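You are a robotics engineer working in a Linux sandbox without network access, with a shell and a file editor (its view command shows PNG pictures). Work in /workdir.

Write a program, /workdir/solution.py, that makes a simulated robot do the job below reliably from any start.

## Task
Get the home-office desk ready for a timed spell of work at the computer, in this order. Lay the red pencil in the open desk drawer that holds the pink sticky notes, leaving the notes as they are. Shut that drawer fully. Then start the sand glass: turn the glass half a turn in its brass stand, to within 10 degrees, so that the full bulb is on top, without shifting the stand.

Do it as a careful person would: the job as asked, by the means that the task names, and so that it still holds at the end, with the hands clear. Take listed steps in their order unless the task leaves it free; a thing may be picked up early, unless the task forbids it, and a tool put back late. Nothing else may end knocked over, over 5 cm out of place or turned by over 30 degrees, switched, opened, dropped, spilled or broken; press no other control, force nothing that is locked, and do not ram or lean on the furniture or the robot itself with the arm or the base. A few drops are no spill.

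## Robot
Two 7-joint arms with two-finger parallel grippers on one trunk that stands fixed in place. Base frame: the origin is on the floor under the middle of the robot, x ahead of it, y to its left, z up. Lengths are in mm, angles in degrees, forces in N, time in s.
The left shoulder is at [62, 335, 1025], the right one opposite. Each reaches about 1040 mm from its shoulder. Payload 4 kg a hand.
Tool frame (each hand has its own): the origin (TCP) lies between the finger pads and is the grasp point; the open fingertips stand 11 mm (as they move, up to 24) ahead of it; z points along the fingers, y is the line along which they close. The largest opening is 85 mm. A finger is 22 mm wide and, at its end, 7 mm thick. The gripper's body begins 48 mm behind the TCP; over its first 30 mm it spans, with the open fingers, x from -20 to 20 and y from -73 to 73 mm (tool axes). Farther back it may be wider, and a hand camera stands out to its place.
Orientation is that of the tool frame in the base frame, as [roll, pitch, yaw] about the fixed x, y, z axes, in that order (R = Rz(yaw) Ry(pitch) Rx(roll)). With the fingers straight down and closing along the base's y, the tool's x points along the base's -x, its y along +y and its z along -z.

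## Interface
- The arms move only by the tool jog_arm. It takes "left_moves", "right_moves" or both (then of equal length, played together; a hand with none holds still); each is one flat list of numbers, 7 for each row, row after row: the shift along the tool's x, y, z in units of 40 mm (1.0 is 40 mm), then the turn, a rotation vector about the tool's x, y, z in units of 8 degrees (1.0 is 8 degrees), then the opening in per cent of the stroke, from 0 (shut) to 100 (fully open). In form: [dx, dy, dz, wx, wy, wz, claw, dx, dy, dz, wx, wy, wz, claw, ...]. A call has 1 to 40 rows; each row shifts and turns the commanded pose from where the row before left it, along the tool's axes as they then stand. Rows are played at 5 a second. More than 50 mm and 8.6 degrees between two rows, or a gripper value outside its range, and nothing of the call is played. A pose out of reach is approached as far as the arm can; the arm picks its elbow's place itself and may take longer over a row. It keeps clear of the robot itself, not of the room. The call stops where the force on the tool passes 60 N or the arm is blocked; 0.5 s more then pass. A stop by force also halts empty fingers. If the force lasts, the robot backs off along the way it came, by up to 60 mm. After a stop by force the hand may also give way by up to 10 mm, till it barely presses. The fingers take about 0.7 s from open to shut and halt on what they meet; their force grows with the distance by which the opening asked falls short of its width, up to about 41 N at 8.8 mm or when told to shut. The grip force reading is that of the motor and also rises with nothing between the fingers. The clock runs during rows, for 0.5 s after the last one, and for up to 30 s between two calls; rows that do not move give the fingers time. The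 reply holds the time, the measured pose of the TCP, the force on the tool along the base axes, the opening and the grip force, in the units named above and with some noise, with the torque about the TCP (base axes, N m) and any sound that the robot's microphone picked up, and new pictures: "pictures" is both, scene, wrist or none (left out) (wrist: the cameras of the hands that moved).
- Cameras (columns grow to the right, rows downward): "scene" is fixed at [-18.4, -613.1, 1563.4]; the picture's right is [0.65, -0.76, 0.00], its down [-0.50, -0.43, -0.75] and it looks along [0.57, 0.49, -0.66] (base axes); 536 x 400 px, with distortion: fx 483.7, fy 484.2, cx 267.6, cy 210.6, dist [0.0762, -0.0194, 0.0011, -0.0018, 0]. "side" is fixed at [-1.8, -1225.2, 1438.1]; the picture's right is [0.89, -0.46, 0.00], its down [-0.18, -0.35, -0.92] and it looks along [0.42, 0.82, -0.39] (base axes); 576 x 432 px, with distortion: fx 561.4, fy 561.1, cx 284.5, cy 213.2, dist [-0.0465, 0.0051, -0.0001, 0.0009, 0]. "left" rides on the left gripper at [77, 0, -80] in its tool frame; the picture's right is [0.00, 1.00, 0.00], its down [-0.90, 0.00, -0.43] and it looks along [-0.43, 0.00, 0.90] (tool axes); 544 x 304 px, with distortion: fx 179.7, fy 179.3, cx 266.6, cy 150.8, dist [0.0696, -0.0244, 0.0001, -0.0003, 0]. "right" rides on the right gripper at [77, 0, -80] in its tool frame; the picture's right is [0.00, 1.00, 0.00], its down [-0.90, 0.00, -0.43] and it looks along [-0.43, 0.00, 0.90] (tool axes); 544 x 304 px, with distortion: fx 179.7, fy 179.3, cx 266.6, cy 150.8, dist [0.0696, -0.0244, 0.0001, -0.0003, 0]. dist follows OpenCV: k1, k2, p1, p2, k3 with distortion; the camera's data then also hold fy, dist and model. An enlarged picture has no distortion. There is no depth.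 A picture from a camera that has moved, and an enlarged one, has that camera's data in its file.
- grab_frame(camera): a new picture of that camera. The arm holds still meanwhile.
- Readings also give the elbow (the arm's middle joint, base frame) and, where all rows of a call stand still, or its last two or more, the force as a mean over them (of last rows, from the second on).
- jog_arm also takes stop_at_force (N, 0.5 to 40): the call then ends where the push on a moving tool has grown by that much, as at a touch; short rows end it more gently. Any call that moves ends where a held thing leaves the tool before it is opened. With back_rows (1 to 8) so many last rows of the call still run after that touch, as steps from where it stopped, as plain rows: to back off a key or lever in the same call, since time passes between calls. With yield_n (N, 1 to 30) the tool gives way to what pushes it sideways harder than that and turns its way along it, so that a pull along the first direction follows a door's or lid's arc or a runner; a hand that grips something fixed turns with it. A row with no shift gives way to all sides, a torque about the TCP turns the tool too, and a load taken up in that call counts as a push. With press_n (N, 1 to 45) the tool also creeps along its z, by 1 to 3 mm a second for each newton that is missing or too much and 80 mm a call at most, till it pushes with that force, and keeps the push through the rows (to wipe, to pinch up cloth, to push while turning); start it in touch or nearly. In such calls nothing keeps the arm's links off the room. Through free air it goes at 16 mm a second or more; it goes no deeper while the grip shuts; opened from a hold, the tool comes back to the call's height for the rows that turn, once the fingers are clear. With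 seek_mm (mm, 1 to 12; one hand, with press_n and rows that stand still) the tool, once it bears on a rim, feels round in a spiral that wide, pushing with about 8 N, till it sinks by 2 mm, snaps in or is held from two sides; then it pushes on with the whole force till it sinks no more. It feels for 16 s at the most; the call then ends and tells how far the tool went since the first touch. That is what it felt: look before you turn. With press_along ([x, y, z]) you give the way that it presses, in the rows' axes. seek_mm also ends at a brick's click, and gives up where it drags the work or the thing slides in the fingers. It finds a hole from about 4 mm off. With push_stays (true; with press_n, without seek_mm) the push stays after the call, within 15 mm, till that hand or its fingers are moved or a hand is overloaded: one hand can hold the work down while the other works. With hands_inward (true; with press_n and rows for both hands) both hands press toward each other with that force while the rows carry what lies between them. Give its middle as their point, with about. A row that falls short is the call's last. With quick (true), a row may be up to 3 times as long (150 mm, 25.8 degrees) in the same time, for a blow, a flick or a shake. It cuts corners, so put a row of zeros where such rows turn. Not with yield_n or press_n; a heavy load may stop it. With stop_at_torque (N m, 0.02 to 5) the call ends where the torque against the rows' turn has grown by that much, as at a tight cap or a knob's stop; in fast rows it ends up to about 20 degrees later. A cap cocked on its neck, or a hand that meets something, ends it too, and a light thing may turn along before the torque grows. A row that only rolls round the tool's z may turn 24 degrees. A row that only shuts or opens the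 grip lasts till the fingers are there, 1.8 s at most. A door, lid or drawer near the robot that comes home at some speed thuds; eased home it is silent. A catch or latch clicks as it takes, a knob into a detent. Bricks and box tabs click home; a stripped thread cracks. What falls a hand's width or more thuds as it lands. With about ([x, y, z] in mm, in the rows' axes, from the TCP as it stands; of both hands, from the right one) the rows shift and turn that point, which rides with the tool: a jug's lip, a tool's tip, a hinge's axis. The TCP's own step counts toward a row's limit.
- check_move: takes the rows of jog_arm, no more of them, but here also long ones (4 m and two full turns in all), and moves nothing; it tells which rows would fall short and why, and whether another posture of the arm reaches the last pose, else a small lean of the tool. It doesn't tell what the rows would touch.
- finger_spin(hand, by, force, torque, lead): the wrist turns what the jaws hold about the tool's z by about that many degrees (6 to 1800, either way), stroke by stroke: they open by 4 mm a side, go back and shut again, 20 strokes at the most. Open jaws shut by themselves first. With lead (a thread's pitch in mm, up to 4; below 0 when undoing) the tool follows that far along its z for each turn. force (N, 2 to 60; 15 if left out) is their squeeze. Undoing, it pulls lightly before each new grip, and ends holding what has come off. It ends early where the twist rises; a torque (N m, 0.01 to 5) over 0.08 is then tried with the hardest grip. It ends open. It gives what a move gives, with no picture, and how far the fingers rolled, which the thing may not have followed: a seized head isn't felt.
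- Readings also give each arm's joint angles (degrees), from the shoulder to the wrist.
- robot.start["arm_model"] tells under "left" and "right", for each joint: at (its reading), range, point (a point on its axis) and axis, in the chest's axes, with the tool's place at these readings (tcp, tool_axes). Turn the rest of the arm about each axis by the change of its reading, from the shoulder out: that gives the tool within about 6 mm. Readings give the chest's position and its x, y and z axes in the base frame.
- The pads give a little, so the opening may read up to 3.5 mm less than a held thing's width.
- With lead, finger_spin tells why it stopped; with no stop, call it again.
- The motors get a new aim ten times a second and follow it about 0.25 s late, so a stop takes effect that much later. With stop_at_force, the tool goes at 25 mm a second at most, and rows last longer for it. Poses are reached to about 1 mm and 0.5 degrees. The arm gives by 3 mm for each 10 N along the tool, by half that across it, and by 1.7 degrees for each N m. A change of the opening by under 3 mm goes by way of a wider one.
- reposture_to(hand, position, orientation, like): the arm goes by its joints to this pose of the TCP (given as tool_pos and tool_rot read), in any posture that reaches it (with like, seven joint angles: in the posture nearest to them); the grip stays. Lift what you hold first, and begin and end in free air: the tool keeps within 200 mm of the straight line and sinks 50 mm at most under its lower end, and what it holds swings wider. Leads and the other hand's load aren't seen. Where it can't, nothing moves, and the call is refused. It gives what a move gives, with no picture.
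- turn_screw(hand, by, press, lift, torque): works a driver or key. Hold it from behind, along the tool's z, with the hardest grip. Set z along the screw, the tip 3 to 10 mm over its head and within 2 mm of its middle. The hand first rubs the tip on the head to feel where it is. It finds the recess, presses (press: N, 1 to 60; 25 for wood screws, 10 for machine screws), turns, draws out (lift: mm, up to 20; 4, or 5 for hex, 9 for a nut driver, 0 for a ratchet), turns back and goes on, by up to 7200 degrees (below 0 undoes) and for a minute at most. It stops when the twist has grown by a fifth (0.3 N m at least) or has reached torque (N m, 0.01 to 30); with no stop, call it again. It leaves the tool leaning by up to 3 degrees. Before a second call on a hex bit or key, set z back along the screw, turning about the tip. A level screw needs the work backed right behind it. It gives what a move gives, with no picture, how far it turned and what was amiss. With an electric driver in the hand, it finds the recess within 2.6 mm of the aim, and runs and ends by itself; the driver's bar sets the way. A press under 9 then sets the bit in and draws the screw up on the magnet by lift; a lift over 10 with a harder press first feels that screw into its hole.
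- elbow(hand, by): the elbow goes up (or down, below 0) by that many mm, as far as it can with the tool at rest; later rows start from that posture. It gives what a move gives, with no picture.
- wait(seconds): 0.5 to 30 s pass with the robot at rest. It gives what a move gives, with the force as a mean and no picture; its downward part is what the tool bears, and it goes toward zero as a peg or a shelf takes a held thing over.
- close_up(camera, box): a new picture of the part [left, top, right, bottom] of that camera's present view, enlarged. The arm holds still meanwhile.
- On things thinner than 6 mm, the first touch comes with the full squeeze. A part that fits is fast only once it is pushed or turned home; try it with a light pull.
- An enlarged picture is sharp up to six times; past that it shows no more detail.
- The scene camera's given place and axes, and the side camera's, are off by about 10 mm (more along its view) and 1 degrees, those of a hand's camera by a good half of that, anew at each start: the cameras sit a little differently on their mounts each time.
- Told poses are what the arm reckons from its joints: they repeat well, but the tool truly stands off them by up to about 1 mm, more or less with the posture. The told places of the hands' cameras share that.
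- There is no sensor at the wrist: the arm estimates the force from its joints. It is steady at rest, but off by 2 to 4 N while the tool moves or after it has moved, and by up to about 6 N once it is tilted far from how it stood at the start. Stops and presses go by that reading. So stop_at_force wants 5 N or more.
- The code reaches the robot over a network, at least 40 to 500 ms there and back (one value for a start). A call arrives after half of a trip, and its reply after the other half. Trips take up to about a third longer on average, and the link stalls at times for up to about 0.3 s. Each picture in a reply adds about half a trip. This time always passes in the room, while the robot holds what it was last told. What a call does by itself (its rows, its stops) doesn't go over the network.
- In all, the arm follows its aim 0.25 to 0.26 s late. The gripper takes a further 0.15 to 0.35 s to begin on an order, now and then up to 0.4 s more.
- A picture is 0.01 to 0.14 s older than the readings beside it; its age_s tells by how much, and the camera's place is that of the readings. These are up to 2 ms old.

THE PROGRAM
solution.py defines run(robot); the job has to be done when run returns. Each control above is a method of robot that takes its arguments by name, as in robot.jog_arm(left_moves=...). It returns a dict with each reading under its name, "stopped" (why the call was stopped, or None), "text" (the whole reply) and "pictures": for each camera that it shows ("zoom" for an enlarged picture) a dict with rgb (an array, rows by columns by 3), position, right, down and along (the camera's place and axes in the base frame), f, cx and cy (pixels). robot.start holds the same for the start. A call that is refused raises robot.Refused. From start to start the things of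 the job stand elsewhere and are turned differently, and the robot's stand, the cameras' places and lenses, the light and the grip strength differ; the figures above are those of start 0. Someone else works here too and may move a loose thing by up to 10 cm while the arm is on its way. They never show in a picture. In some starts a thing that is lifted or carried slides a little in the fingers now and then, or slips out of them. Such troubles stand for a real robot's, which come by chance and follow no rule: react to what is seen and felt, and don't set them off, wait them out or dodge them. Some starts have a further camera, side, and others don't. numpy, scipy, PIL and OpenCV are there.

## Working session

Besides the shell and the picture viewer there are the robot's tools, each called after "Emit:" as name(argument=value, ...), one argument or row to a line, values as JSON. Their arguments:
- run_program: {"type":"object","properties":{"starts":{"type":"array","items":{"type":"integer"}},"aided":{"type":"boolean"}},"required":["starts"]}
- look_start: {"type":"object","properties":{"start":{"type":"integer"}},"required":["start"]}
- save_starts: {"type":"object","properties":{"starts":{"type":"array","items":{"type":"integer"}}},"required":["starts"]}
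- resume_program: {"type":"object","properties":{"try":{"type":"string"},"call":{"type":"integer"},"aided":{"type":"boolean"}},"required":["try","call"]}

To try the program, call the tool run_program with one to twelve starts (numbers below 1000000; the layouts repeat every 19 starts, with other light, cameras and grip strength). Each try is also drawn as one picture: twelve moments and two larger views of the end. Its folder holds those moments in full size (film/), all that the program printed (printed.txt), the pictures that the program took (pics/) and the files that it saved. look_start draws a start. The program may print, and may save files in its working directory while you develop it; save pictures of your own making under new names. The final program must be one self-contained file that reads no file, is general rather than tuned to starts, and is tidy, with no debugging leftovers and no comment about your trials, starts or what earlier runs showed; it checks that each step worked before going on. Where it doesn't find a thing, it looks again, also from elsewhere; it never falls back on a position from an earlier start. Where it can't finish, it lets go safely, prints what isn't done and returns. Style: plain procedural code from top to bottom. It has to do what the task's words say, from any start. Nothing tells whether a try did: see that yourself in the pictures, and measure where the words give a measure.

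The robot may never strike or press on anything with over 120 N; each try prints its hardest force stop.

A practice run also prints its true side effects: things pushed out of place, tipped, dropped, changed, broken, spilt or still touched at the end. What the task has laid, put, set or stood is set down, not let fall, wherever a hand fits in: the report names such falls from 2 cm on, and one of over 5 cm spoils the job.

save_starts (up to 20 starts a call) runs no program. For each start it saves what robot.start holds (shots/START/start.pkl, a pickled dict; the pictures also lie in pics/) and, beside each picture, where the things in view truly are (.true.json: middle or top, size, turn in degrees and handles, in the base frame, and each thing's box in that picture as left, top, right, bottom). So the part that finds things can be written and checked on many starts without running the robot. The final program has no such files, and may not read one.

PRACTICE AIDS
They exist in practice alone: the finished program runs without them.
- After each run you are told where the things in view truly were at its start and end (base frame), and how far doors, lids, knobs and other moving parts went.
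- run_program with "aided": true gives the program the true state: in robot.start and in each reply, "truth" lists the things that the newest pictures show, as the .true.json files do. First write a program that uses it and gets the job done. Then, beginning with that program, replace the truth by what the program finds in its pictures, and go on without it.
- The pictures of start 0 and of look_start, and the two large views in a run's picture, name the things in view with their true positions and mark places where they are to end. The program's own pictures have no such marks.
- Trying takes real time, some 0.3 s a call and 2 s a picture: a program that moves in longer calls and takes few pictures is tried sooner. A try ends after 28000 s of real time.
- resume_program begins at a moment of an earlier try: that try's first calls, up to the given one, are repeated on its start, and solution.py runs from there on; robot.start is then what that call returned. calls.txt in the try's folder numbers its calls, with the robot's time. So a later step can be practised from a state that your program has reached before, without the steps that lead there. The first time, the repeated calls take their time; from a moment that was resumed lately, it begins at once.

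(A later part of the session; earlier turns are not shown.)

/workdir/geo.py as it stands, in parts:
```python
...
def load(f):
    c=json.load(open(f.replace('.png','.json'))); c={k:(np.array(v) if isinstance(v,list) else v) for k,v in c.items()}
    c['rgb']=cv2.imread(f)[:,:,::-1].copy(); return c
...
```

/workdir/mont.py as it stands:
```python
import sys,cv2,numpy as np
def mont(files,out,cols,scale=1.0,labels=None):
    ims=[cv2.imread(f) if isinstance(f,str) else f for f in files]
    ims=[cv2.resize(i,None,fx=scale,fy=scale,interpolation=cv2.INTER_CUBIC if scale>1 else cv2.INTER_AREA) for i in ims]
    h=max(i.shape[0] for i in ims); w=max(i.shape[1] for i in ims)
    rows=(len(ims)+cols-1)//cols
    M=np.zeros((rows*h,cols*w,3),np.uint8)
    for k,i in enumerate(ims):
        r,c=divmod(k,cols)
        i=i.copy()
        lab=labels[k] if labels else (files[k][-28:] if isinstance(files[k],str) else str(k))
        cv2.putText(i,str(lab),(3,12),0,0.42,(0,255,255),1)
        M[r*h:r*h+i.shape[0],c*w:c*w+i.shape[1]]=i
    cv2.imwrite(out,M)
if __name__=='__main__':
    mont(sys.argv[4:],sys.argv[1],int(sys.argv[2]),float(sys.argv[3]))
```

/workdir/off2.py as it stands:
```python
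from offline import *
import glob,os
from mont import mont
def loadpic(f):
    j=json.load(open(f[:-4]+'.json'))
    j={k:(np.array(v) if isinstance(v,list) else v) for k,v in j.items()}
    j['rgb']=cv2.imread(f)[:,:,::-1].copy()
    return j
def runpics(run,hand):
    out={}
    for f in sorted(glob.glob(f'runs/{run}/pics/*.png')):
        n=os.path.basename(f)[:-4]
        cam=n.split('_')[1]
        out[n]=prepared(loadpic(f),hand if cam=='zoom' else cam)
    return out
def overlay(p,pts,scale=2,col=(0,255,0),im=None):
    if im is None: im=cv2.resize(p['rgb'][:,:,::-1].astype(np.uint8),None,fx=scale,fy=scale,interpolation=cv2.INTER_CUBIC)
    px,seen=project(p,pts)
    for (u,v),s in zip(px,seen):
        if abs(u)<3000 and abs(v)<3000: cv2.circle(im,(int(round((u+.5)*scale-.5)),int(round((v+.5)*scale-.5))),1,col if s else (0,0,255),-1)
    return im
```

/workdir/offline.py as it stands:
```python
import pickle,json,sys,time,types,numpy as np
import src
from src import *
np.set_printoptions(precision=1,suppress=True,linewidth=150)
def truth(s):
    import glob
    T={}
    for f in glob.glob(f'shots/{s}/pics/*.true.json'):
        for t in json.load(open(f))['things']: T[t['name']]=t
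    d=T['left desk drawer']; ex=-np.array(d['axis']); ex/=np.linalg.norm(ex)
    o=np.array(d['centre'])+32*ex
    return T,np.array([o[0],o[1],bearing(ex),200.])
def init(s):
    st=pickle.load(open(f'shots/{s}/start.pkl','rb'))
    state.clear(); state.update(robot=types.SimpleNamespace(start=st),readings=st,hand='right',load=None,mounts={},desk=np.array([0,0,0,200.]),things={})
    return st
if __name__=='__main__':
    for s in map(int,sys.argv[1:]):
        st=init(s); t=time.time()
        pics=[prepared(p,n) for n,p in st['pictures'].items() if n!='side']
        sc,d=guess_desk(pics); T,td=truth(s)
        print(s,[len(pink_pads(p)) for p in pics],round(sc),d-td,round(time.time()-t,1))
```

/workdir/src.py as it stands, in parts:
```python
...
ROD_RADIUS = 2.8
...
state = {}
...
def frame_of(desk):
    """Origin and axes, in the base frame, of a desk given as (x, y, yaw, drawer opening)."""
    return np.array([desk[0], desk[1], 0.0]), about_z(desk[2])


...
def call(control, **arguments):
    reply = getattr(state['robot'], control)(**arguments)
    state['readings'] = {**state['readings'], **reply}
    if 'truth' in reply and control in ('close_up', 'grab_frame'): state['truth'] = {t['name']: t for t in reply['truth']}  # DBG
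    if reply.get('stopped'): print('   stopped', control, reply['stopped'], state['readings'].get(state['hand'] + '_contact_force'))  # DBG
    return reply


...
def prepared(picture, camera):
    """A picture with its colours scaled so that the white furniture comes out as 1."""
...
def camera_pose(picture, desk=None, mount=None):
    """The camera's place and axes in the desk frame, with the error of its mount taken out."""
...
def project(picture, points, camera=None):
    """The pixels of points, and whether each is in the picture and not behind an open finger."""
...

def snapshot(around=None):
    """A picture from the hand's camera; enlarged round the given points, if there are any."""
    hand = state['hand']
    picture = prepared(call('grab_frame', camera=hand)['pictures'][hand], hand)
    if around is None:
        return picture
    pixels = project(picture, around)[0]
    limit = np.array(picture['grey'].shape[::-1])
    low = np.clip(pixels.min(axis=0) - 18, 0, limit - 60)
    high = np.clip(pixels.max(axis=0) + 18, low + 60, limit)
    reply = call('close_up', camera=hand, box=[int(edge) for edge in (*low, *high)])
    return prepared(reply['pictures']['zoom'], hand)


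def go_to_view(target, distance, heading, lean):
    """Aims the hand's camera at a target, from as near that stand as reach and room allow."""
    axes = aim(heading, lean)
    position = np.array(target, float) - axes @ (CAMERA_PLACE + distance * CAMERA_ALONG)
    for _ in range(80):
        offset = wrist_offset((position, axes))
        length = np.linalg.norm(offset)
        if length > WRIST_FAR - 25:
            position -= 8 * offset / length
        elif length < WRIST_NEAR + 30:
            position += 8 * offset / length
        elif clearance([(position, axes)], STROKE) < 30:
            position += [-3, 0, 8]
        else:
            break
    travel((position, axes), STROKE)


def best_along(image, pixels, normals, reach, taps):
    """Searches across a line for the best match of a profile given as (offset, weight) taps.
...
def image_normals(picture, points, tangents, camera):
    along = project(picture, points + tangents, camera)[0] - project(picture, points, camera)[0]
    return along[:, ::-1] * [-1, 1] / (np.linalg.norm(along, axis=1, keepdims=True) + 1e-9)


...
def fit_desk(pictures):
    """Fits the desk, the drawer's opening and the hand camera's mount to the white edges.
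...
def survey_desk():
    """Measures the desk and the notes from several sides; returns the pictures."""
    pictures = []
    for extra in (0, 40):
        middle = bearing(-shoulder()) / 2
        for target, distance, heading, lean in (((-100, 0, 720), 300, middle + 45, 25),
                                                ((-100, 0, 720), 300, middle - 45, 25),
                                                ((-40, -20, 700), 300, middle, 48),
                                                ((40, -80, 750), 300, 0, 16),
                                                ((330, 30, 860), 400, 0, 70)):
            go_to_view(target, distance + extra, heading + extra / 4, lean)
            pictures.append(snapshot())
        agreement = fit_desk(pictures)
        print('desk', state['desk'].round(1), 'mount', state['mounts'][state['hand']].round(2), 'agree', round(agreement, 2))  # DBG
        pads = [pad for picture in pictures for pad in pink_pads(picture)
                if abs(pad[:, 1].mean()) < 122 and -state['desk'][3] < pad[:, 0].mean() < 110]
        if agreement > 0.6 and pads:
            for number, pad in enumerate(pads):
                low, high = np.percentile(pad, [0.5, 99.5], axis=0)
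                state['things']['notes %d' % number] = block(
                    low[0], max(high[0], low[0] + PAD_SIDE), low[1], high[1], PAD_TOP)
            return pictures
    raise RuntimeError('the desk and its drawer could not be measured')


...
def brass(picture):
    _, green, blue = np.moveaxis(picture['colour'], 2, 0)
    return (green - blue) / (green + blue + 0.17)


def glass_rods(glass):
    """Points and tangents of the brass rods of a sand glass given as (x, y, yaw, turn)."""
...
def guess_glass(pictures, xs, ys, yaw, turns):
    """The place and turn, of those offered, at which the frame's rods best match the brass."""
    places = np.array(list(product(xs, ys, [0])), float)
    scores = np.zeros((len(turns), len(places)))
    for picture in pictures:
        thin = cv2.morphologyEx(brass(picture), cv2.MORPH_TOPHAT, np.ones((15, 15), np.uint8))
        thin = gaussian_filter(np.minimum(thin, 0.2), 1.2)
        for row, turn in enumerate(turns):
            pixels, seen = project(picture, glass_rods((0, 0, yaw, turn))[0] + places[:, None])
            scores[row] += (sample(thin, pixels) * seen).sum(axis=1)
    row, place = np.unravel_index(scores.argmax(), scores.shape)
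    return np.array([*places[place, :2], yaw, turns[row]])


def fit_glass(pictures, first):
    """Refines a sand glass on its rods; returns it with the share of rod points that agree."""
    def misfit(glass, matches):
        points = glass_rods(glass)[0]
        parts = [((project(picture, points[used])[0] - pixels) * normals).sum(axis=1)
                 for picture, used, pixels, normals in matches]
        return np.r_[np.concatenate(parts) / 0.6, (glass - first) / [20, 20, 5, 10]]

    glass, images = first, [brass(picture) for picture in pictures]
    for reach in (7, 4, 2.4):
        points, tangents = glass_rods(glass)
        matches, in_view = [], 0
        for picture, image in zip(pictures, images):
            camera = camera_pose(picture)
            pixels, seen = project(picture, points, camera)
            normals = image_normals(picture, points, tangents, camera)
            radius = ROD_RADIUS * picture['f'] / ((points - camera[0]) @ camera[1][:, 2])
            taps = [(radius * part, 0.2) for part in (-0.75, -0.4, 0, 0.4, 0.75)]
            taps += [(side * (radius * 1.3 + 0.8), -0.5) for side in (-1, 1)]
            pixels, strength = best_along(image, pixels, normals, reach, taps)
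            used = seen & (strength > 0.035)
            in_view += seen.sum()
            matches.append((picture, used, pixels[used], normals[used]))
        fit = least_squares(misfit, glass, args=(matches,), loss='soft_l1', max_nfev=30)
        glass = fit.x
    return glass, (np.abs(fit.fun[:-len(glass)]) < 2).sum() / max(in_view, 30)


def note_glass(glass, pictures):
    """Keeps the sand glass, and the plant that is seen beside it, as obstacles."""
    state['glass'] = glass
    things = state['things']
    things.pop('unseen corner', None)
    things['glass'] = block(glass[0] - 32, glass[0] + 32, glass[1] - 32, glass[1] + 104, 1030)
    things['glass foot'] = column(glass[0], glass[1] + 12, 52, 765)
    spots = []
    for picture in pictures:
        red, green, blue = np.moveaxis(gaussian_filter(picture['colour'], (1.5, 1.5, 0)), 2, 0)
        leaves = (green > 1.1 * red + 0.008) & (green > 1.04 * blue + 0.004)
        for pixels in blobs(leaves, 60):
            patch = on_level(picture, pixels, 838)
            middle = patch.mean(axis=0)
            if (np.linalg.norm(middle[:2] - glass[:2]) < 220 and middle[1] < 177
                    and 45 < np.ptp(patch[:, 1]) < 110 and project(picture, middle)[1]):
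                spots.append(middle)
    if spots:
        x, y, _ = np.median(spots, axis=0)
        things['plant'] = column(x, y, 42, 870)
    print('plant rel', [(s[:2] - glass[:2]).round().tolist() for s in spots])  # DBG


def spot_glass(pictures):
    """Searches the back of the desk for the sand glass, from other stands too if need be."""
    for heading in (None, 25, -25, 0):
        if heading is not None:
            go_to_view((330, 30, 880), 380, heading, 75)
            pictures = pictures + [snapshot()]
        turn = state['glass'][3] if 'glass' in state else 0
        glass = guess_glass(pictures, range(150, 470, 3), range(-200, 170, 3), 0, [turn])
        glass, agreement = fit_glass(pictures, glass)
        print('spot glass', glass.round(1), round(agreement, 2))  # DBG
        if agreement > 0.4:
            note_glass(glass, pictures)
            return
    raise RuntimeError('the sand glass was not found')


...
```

View /workdir/v/a.png

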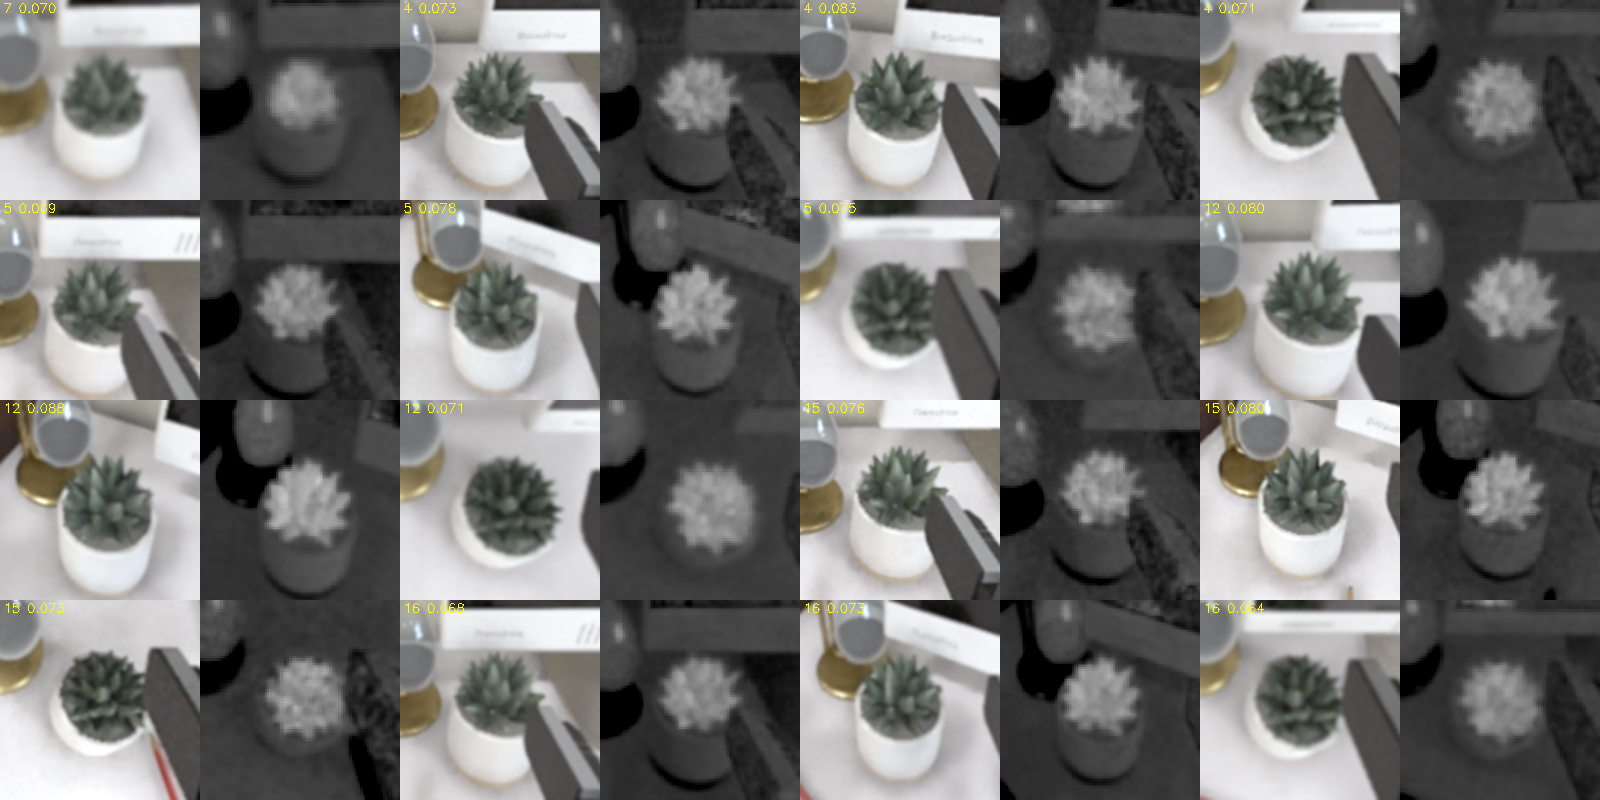

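```bash
cd /workdir; python3 - <<'EOF'
s=open('src.py').read()
s=s.replace("leaves = (green > 1.1 * red + 0.008) & (green > 1.04 * blue + 0.004)","leaves = ((green - red) / (green + red + 0.1) > 0.028) & (green > blue)")
a=s.index('def snapshot(around=None):'); b=s.index('def go_to_view(')
s=s[:a]+'''def snapshot():
    hand = state['hand']
    return prepared(call('grab_frame', camera=hand)['pictures'][hand], hand)


def enlarged(picture, points):
    """A new picture of that part of the hand's present view which holds the points."""
    pixels = project(picture, points)[0]
    limit = np.array(picture['grey'].shape[::-1])
    low = np.clip(pixels.min(axis=0) - 18, 0, limit - 60)
    high = np.clip(pixels.max(axis=0) + 18, low + 60, limit)
    reply = call('close_up', camera=state['hand'], box=[int(edge) for edge in (*low, *high)])
    return prepared(reply['pictures']['zoom'], state['hand'])


'''+s[b:]
s=s.replace('''        pictures = []
        for heading, lean in ((30, 82), (-22, 68), (0, 55)):
            go_to_view((x, y + 20, 915), 285 + 20 * attempt, yaw + heading, lean)
            pictures.append(snapshot(glass_rods(state['glass'])[0]))
        near = np.arange(-12, 13, 3)
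        glass = guess_glass(pictures, x + near, y + near, yaw, turn + np.arange(-80, 81, 2))
        glass, agreement = fit_glass(pictures, glass)
''','''        pictures, close_ups = [], []
        for heading, lean in ((30, 82), (-22, 68), (0, 55)):
            go_to_view((x, y + 20, 915), 285 + 20 * attempt, yaw + heading, lean)
            pictures.append(snapshot())
            close_ups.append(enlarged(pictures[-1], glass_rods(state['glass'])[0]))
        near = np.arange(-12, 13, 3)
        glass = guess_glass(close_ups, x + near, y + near, yaw, turn + np.arange(-80, 81, 2))
        glass, agreement = fit_glass(close_ups, glass, [20, 20, 5, 10])
''')
s=s.replace("def fit_glass(pictures, first):","def fit_glass(pictures, first, spread):")
s=s.replace("(glass - first) / [20, 20, 5, 10]]","(glass - first) / spread]")
s=s.replace("glass, agreement = fit_glass(pictures, glass)\n        print('spot","glass, agreement = fit_glass(pictures, glass, [20, 20, 0.3, 0.3])\n        print('spot")
open('src.py','w').write(s)
EOF
cat > t5.py <<'EOF'
from off2 import *
init(7); state['hand']='left'
P=runpics('006_start7','left')
state['desk']=np.array([486.3,0.5,-1.6,200.])
ps=[P[k] for k in ('006_left','009_left','011_left','014_left','016_left','019_left')]
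print(fit_desk(ps),state['desk'],state['mounts'])
t=time.time(); spot_glass(ps[-2:]); print(time.time()-t)
for s in (4,5,12,15,16):
    init(s); T,d=truth(s); state['desk']=d.copy()
    o,D,g,hand,log=pickle.load(open(f'runs/005_start{s}/log.pkl','rb')); state['hand']=hand
    oo,a=frame_of(d); G=a.T@(np.array(T['sand glass frame']['centre'])-oo)
    ps=[prepared(pic,hand) for tag,pic,tr,pose in log if tag in('desk','over')]
    print('==',s,round(fit_desk(ps),2),state['desk']-d,state['mounts'],G)
    gl=[prepared(pic,hand) for tag,pic,tr,pose in log if tag=='glass']
    gz=[prepared(pic,hand) for tag,pic,tr,pose in log if tag=='glassz']
    for p in gl:
        state.pop('glass',None)
        try: spot_glass([p])
        except Exception as e: print('fail',type(e))
    x,y,yaw,turn=state['glass']; near=np.arange(-12,13,3); t=time.time()
    g=guess_glass(gz[:3],x+near,y+near,yaw,turn+np.arange(-80,81,2)); print('guess',g)
    print('fit',fit_glass(gz[:3],g,[20,20,5,10]),time.time()-t)
EOF
python3 t5.py
```

```text
0.9267399267399268 [486.6   3.4  -0.  198.1] {'left': array([ 2. , -2.2,  2.1, -0.1, -0. ,  0.1])}
spot glass [327.6  36.1  -0.   -0.2] 0.37Traceback (most recent call last):
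  File "/workdir/t5.py", line 7, in <module>
    t=time.time(); spot_glass(ps[-2:]); print(time.time()-t)
                   ~~~~~~~~~~^^^^^^^^^
  File "/workdir/src.py", line 706, in spot_glass
    go_to_view((330, 30, 880), 380, heading, 75)
    ~~~~~~~~~~^^^^^^^^^^^^^^^^^^^^^^^^^^^^^^^^^^
  File "/workdir/src.py", line 417, in go_to_view
    travel((position, axes), STROKE)
    ~~~~~~^^^^^^^^^^^^^^^^^^^^^^^^^^
  File "/workdir/src.py", line 283, in travel
    stopped = move(way, gap, step)
  File "/workdir/src.py", line 236, in move
    stopped = call('jog_arm', **{state['hand'] + '_moves': rows}, **options)['stopped']
              ~~~~^^^^^^^^^^^^^^^^^^^^^^^^^^^^^^^^^^^^^^^^^^^^^^^^^^^^^^^^^^
  File "/workdir/src.py", line 216, in call
    reply = getattr(state['robot'], control)(**arguments)
            ~~~~~~~^^^^^^^^^^^^^^^^^^^^^^^^^
AttributeError: 'types.SimpleNamespace' object has no attribute 'jog_arm'
```

```bash
cd /workdir; cat > t6.py <<'EOF'
from off2 import *
init(7); state['hand']='left'
P=runpics('006_start7','left')
state['desk']=np.array([486.3,0.5,-1.6,200.])
ps=[P[k] for k in ('006_left','009_left','011_left','014_left','016_left','019_left')]
print(fit_desk(ps),state['desk'],state['mounts'])
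p=ps[-1]; print(camera_pose(p))
a=overlay(p,glass_rods((367,43,0,0))[0],4)[150:850,750:1250]
b=overlay(p,glass_rods((327.6,36.1,0,0))[0],4)[150:850,750:1250]
thin = cv2.morphologyEx(brass(p), cv2.MORPH_TOPHAT, np.ones((15, 15), np.uint8))
f=lambda x,k:cv2.cvtColor(cv2.resize(np.clip(x*k,0,255).astype(np.uint8),None,fx=4,fy=4,interpolation=cv2.INTER_NEAREST),cv2.COLOR_GRAY2BGR)[150:850,750:1250]
mont([a,b,f(brass(p),800),f(thin,1500)],'v/a.png',4,0.8)
EOF
python3 t6.py
```

```text
0.9267399267399268 [486.6   3.4  -0.  198.1] {'left': array([ 2. , -2.2,  2.1, -0.1, -0. ,  0.1])}
(array([  51.5,   23.9, 1145.2]), array([[-0. , -0.7,  0.7],
       [-1. ,  0. , -0. ],
       [-0. , -0.7, -0.7]]))
```

View /workdir/v/a.png

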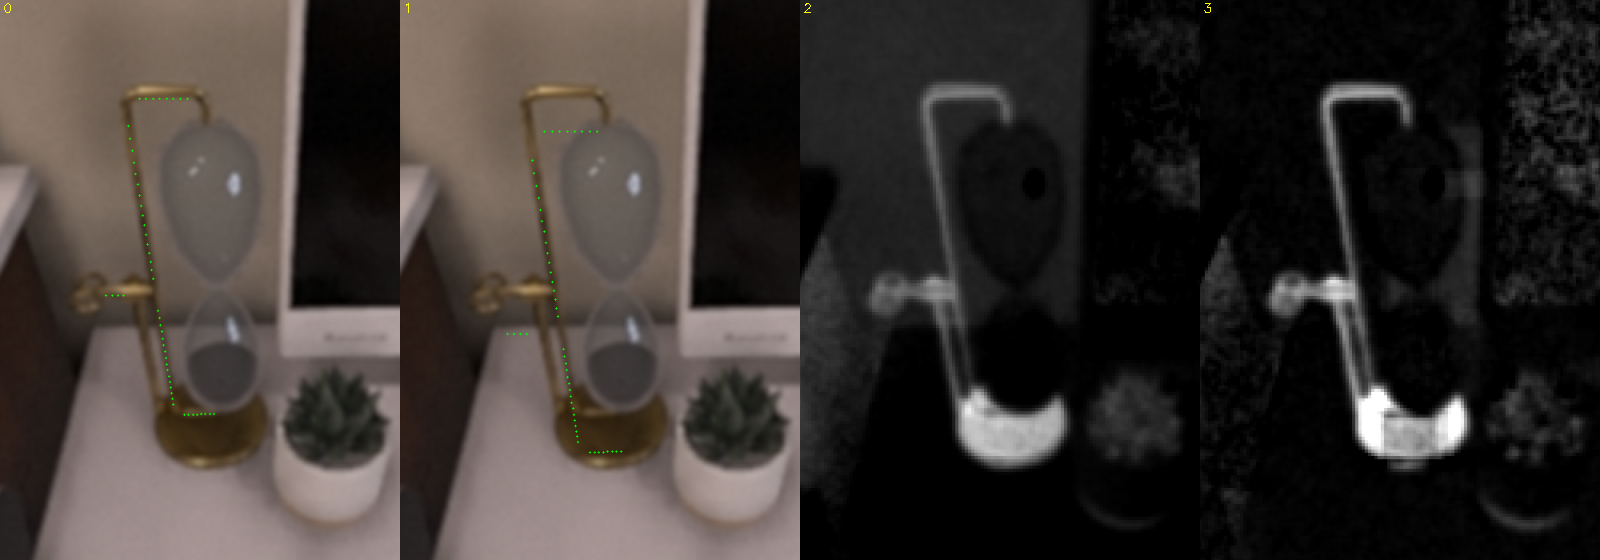

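```bash
cd /workdir; python3 - <<'EOF'
s=open('src.py').read()
s=s.replace('''        thin = cv2.morphologyEx(brass(picture), cv2.MORPH_TOPHAT, np.ones((15, 15), np.uint8))
        thin = gaussian_filter(np.minimum(thin, 0.2), 1.2)
''','''        width = 2 * round(picture['f'] / 70) + 1
        thin = cv2.morphologyEx(brass(picture), cv2.MORPH_TOPHAT, np.ones((width, width), np.uint8))
        thin = gaussian_filter(np.clip(thin, 0.02, 0.09) - 0.02, width / 7)
''')
a=s.index('def fit_glass('); b=s.index('def note_glass(')
s=s[:a]+'''def fit_glass(pictures, guess, spread):
    """Refines a sand glass on its rods, allowing for what is left of the camera's error.
    Returns it with the share of the rod points in view that agree with it."""
    first = np.r_[guess, state['mounts'][state['hand']]]
    spread = np.r_[spread, 1, 1, 1.5, 0.25, 0.25, 0.15]

    def misfit(values, matches):
        points = glass_rods(values[:4])[0]
        parts = [((project(picture, points[used], camera_pose(picture, mount=values[4:]))[0]
                   - pixels) * normals).sum(axis=1) for picture, used, pixels, normals in matches]
        return np.r_[np.concatenate(parts) / 0.8, (values - first) / spread]

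    values, images = first, [brass(picture) for picture in pictures]
    for reach in (8, 5, 3):
        points, tangents = glass_rods(values[:4])
        matches, in_view = [], 0
        for picture, image in zip(pictures, images):
            camera = camera_pose(picture, mount=values[4:])
            pixels, seen = project(picture, points, camera)
            normals = image_normals(picture, points, tangents, camera)
            radius = ROD_RADIUS * picture['f'] / ((points - camera[0]) @ camera[1][:, 2])
            taps = [(radius * part, 0.2) for part in (-0.75, -0.4, 0, 0.4, 0.75)]
            taps += [(side * (radius * 1.3 + 0.8), -0.5) for side in (-1, 1)]
            pixels, strength = best_along(image, pixels, normals, reach * picture['f'] / 400, taps)
            used = seen & (strength > 0.025)
            in_view += seen.sum()
            matches.append((picture, used, pixels[used], normals[used]))
        fit = least_squares(misfit, values, args=(matches,), loss='soft_l1', max_nfev=30)
        values = fit.x
    print('   mount change', (values - first)[4:].round(2))  # DBG
    return values[:4], (np.abs(fit.fun[:-len(values)]) < 2).sum() / max(in_view, 30)


'''+s[b:]
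open('src.py','w').write(s)
EOF
python3 t5.py
```

```text
0.9267399267399268 [486.6   3.4  -0.  198.1] {'left': array([ 2. , -2.2,  2.1, -0.1, -0. ,  0.1])}
   mount change [ 0.  -0.1 -0.1 -0.  -0.   0. ]
spot glass [376.2  44.9   0.    0.1] 0.67
plant rel [[-75.0, -80.0]]
0.5059118270874023
== 4 1.0 [-2.7 -1.3 -0.  -2.3] {'left': array([ 0.9,  0.6, -5.1,  0.1,  0.5,  0.1])} [366.1  74.2 895. ]
   mount change [ 0.  -0.2 -0.3  0.1 -0.1  0. ]
spot glass [364.6  73.3  -0.   -0.1] 0.88
plant rel [[-64.0, -79.0]]
   mount change [-0.   0.6  1.  -0.2 -0.   0. ]
spot glass [361.7  71.1  -0.   -0. ] 0.94
plant rel [[-64.0, -77.0]]
   mount change [ 0.  -0.1 -0.6 -0.1 -0.2  0. ]
spot glass [370.5  75.1  -0.    0.3] 0.77
plant rel [[-72.0, -82.0]]
   mount change [-0.   0.5  2.7  0.1  0.  -0. ]
spot glass [366.6  74.4  -0.1  -0.8] 0.79
plant rel [[-67.0, -79.0]]
guess [372.6  74.4  -0.1   1.2]
   mount change [-0.3  0.2 -0.4 -0.2  0.1 -0.1]
fit (array([372. ,  74. ,   2.7,   0.9]), np.float64(0.8205128205128205)) 0.4761173725128174
== 5 1.0 [-9.2 -0.3 -0.1 -8.2] {'left': array([ 4.4, -1.8, -5.8,  0.5,  0. ,  0. ])} [367.  33. 895.]
   mount change [ 0.  -0.  -0.1 -0.1 -0.   0. ]
spot glass [380.6  34.3   0.    0.1] 0.9
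plant rel [[-75.0, -80.0]]
   mount change [-0.   0.8  1.7 -0.2 -0.1 -0. ]
spot glass [363.6  23.8  -0.1  -0. ] 0.87
plant rel [[-59.0, -71.0]]
   mount change [ 0.  -0.  -0.  -0.1 -0.4  0.1]
spot glass [375.1  35.4   0.    0.1] 0.71
plant rel [[-71.0, -80.0]]
   mount change [-0.   0.   0.1 -0.  -0.1  0. ]
spot glass [375.   33.1  -0.   -0. ] 0.67
plant rel [[-70.0, -79.0]]
guess [375.   33.1  -0.   -0. ]
   mount change [ 4.8 -0.2  6.8  0.7 -0.3  0. ]
fit (array([375.7,  28.3,  -1.8,  -0.1]), np.float64(0.8653846153846154)) 0.4964146614074707
== 12 0.94 [13.1 13.4  0.1 18.5] {'left': array([-2.6,  0.2, 13.7, -0.2,  0.2,  0.7])} [366.8  96.2 895. ]
   mount change [-0.   0.3  0.5 -0.2 -0.1  0.1]
spot glass [361.1  99.1   0.    0. ] 0.81
plant rel []
   mount change [-0.   0.5  1.  -0.1  0.1 -0.1]
spot glass [339.1  88.6  -0.   -0.5] 0.81
plant rel [[-63.0, -74.0]]
   mount change [ 0.  -0.3 -1.6 -0.1 -0.1 -0. ]
spot glass [351.3  97.3  -0.1   0.7] 0.79
plant rel [[-74.0, -82.0]]
   mount change [-0.   0.2  0.8  0.2 -0.  -0. ]
spot glass [348.   95.9  -0.2  -1.5] 0.81
plant rel [[-70.0, -79.0]]
guess [348.   95.9  -0.2   0.5]
   mount change [ 8.1 -1.   5.6  0.4 -0.5  0.2]
fit (array([348.1,  88.7,  -3. ,  -0.4]), np.float64(0.9038461538461539)) 0.4027869701385498
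== 15 0.92 [-5.4 -0.   0.1 -7.3] {'right': array([-2. ,  0.9, -9.2, -0.1,  0.1,  0.2])} [336.  74. 895.]
   mount change [ 0.   0.7  1.2 -0.7 -0.1  0.1]
spot glass [348.   75.2  -0.    0. ] 0.9
plant rel [[-69.0, -81.0]]
   mount change [-0.   0.5  1.  -0.1  0.2 -0.1]
spot glass [355.6  84.6   0.   -0.5] 0.75
plant rel [[-82.0, -90.0]]
   mount change [ 0.  -0.2 -0.9 -0.1 -0.2  0. ]
spot glass [346.6  74.9  -0.1   0.5] 0.75
plant rel [[-74.0, -83.0]]
   mount change [-0.   0.4  1.8  0.1  0.  -0. ]
spot glass [345.1  71.1  -0.1  -1.7] 0.81
plant rel [[-70.0, -80.0]]
guess [345.1  74.1  -0.1   0.3]
   mount change [ 1.   1.6  5.1 -0.1 -0.3  0.5]
fit (array([337.6,  72.2,  -5. ,  -0.6]), np.float64(0.8846153846153846)) 0.4655001163482666
== 16 0.92 [-15.3  -0.1   0.1 -14.9] {'right': array([ 1. , -3.3, -8.2, -0.9,  0. , -0.1])} [367.  32. 895.]
   mount change [-0.   0.1  0.3 -0.1 -0.1  0.1]
spot glass [389.5  33.7  -0.    0. ] 0.9
plant rel [[-76.0, -82.0]]
   mount change [-0.   0.7  1.5 -0.2 -0.   0. ]
spot glass [369.   20.9  -0.   -0. ] 0.88
plant rel [[-58.0, -70.0]]
   mount change [ 0.   0.1  0.4 -0.1 -0.4  0.1]
spot glass [381.1  33.2   0.    0. ] 0.79
plant rel [[-71.0, -81.0]]
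   mount change [-0.   0.2  0.8  0.2 -0.  -0. ]
spot glass [380.   32.8  -0.1  -1. ] 0.77
plant rel [[-69.0, -79.0]]
guess [377.   29.8  -0.1  -1. ]
   mount change [ 4.9 -0.8  6.8  0.7 -0.3  0.1]
fit (array([383. ,  26.5,  -1. ,  -0.1]), np.float64(0.8846153846153846)) 0.47571396827697754
```

```bash
cd /workdir; cat fitdims.py | head -120; python3 -c "
import pickle;print(pickle.load(open('mounts.pkl','rb')))"
```

```text
import pickle,numpy as np,cv2,sys
from scipy.optimize import least_squares
from scipy.spatial.transform import Rotation as Rot
from scipy.ndimage import map_coordinates,gaussian_filter
from mont import mont
np.set_printoptions(precision=2,suppress=True,linewidth=160)
def project(v,P,m):
    q=(P-v['p'])@v['R']; q=(q-m[:3])@Rot.from_rotvec(np.radians(m[3:])).as_matrix()
    z=np.maximum(q[:,2],1e-3); x,y=q[:,0]/z,q[:,1]/z; k1,k2,p1,p2,_=v['dist']; r=np.minimum(x*x+y*y,3.2)
    k=1+k1*r+k2*r*r
    return np.c_[v['cx']+v['f']*(x*k+2*p1*x*y+p2*(r+2*x*x)),v['cy']+v['fy']*(y*k+p1*(r+2*y*y)+2*p2*x*y)],x,y
names=dict(xe=29,yl=177,xf=-168,zf=714,yw=135,zw=702,yp=146,yc=203,zc=895,zct=915,yr=42,zt=130,zp=895)
def edges(d):
    E=[((d['xe'],170,750),(d['xe'],140,750),(-1,0,0),'s'),((d['xe'],-150,750),(d['xe'],-380,750),(-1,0,0),'s'),
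       ((45,d['yl'],750),(330,d['yl'],750),(0,1,0),'s'),
       ((d['xf'],-135,d['zf']),(d['xf'],135,d['zf']),(-1,0,0),'s'),
       ((-135,d['yw'],d['zw']),(20,d['yw'],d['zw']),(0,1,0),'s'),((-135,-d['yw'],d['zw']),(20,-d['yw'],d['zw']),(0,-1,0),'s'),
       ((-156,d['yp'],d['zf']),(-146,d['yp'],d['zf']),(0,1,0),'s'),((-156,-d['yp'],d['zf']),(-146,-d['yp'],d['zf']),(0,-1,0),'s'),
       ((-60,d['yc'],d['zc']),(300,d['yc'],d['zc']),(0,0,-1),'s'),((-60,d['yc'],d['zct']),(330,d['yc'],d['zct']),(0,-1,0),'s')]
    return E
NS=[4,20,24,24,14,14,3,3,24,24]
def pts(d):
    P=[];T=[];N=[];I=[]
    for i,((a,b,n,_),k) in enumerate(zip(edges(d),NS)):
        a,b=np.array(a,float),np.array(b,float)
        P.append(np.linspace(a,b,k));T+=[(b-a)/np.linalg.norm(b-a)]*k;N+=[n]*k;I+=[i]*k
    return np.vstack(P),np.array(T),np.array(N,float),np.array(I)
def gpts(d,g):
    segs=[((0,d['yr'],15),(0,d['yr'],112),20),((0,9,d['zt']),(0,35,d['zt']),8),((0,d['yr'],-15),(0,d['yr'],-70),8),((0,64,0),(0,76,0),4),((0,0,113),(0,0,117),2)]
    P=[];T=[]
    for a,b,k in segs:
        a,b=np.array(a,float),np.array(b,float);P.append(np.linspace(a,b,k));T+=[(b-a)/np.linalg.norm(b-a)]*k
    return np.vstack(P)+[g[0],g[1],d['zp']],np.array(T)
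data=[]
for f in sys.argv[1:]:
    o,D,g,h,log=pickle.load(open(f,'rb')); V=[]
    for tag,c,*_ in log:
        if tag=='glass': tag='gw'
        rgb=c['rgb'].astype(np.float32)
        V.append(dict(tag=tag,p=D.T@(c['position']-o),R=D.T@np.column_stack([c['right'],c['down'],c['along']]),f=c['f'],fy=c.get('fy',c['f']),cx=c['cx'],cy=c['cy'],dist=c.get('dist',np.zeros(5)),rgb=c['rgb'],
          gray=gaussian_filter(rgb.mean(2),0.7),brass=gaussian_filter((rgb[...,1]-rgb[...,2])/(rgb[...,1]+rgb[...,2]+30),0.7)))
    data.append((g,V))
x0=np.r_[list(names.values()),np.zeros(6*len(data))].astype(float); x=x0.copy(); nd=len(names)
for reach in (8,5,3,2):
    d=dict(zip(names,x)); obs=[]
    for s,(g,V) in enumerate(data):
        m=x[nd+6*s:nd+6*s+6]
        for v in V:
            if v['tag']=='glassz':
                P,T=gpts(d,g); uv,_,_=project(v,P,m); t=project(v,P+T,m)[0]-uv; n=np.c_[-t[:,1],t[:,0]]; n/=np.linalg.norm(n,axis=1)[:,None]
                w=3.5*v['f']/((P-v['p'])@v['R'][:,2]); ks=np.arange(-reach*1.5,reach*1.5+.1,.25)
                def S(off): q=uv[:,None]+n[:,None]*(ks[None,:]+off[:,None])[...,None]; return map_coordinates(v['brass'],[q[...,1],q[...,0]],order=1)
                r=sum(S(w*a) for a in(-.6,-.3,0,.3,.6))/5-(S(w*1.3)+S(-w*1.3))/2
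                k=r.argmax(1); ok=(r.max(1)>0.04)&(k>0)&(k<len(ks)-1)&(uv[:,1]>5)
                obs.append((s,v,'g',ok,(uv+n*ks[k][:,None])[ok],n[ok]))
            else:
                P,T,N,I=pts(d); uv,X,Y=project(v,P,m); t=project(v,P+T,m)[0]-uv; n=np.c_[-t[:,1],t[:,0]]; n/=np.linalg.norm(n,axis=1)[:,None]+1e-9
                n*=np.sign(((project(v,P+N,m)[0]-uv)*n).sum(1))[:,None]
                vis=(((v['p']-P)*N).sum(1)<-10)&~((I==8)&(v['p'][1]>170))&(uv[:,0]>10)&(uv[:,0]<534)&(uv[:,1]>10)&(Y<0.72)&~((Y>0.12)&(abs(X)>0.3))&(X*X+Y*Y<2.2)
                ks=np.arange(-reach,reach+.1,.25)
                def S(off): q=uv[:,None]+n[:,None]*(ks[None,:]+off)[...,None]; return map_coordinates(v['gray'],[q[...,1],q[...,0]],order=1)
                r=S(-.7)-S(.7); k=r.argmax(1); ok=vis&(r.max(1)>8)&(k>0)&(k<len(ks)-1)
                obs.append((s,v,'d',ok,(uv+n*ks[k][:,None])[ok],n[ok]))
    def res(x):
        d=dict(zip(names,x)); P=pts(d)[0]; out=[]
        for s,v,kind,ok,q,n in obs:
            Q=P if kind=='d' else gpts(d,data[s][0])[0]
            out.append(((project(v,Q[ok],x[nd+6*s:nd+6*s+6])[0]-q)*n).sum(1))
        sig=np.r_[np.ones(nd)*20,np.tile([5,5,5,.6,.6,.6],len(data))]
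        return np.r_[np.concatenate(out)/0.5,(x-x0)/sig]
    r=least_squares(res,x,loss='soft_l1',max_nfev=12); x=r.x
    print(reach,np.median(abs(r.fun))*.5,{k:float(round(v,1)) for k,v in zip(names,x)})
print(x[nd:].reshape(-1,6))
ims=[]
d=dict(zip(names,x))
for s,v,kind,ok,q,n in obs:
    if s!=1: continue
    im=cv2.resize(v['rgb'][:,:,::-1],None,fx=1.5,fy=1.5); Q=pts(d)[0] if kind=='d' else gpts(d,data[s][0])[0]
    for u,k in zip(project(v,Q,x[nd+6*s:nd+6*s+6])[0],ok): cv2.circle(im,tuple(int(a) for a in np.clip(u*1.5+.75,-99,9999)),1,(0,255,0) if k else (0,0,255),-1)
    ims.append(im)
mont(ims[:6],'v/a.png',2)
pickle.dump(x[nd:].reshape(-1,6),open('mounts.pkl','wb'))
[[-2.30463282  0.21466161 13.62818705 -0.22694909  0.14573312  0.79751278]
 [-1.88856572  3.726888   -7.94143254 -0.08182076 -0.02193836  0.29027733]
 [ 0.8045779  -5.36244151 -8.40243784 -1.07367798  0.02337233 -0.07589915]
 [ 0.45462768  1.05660314 -4.77632094  0.19612325  0.65223212  0.05809258]
 [ 3.24011361 -4.37242568 -5.6070752   0.22664214  0.10201757 -0.14114887]]
```

```bash
cd /workdir; cat > t7.py <<'EOF'
from off2 import *
M=dict(zip((12,15,16,4,5),pickle.load(open('mounts.pkl','rb'))))
ims=[]
for s in (5,12):
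    init(s); T,d=truth(s); state['desk']=d.copy()
    o,D,g,hand,log=pickle.load(open(f'runs/005_start{s}/log.pkl','rb')); state['hand']=hand
    oo,a=frame_of(d); G=a.T@(np.array(T['sand glass frame']['centre'])-oo); print(G,g)
    state['mounts'][hand]=M[s]
    gz=[prepared(pic,hand) for tag,pic,tr,pose in log if tag=='glassz']
    for p in gz: ims.append(overlay(p,glass_rods((G[0],G[1],0,0))[0],1.5)); print(p['f'],p['rgb'].shape)
mont(ims,'v/a.png',4,0.8)
EOF
python3 t7.py
```

```text
[367.  33. 895.] [399.  33. 895.]
283.1 (307, 544, 3)
283.1 (307, 544, 3)
283.1 (307, 544, 3)
283.1 (307, 544, 3)
[366.8  96.2 895. ] [398.8  96.2 895. ]
283.1 (307, 544, 3)
283.1 (307, 544, 3)
283.1 (307, 544, 3)
283.1 (307, 544, 3)
```

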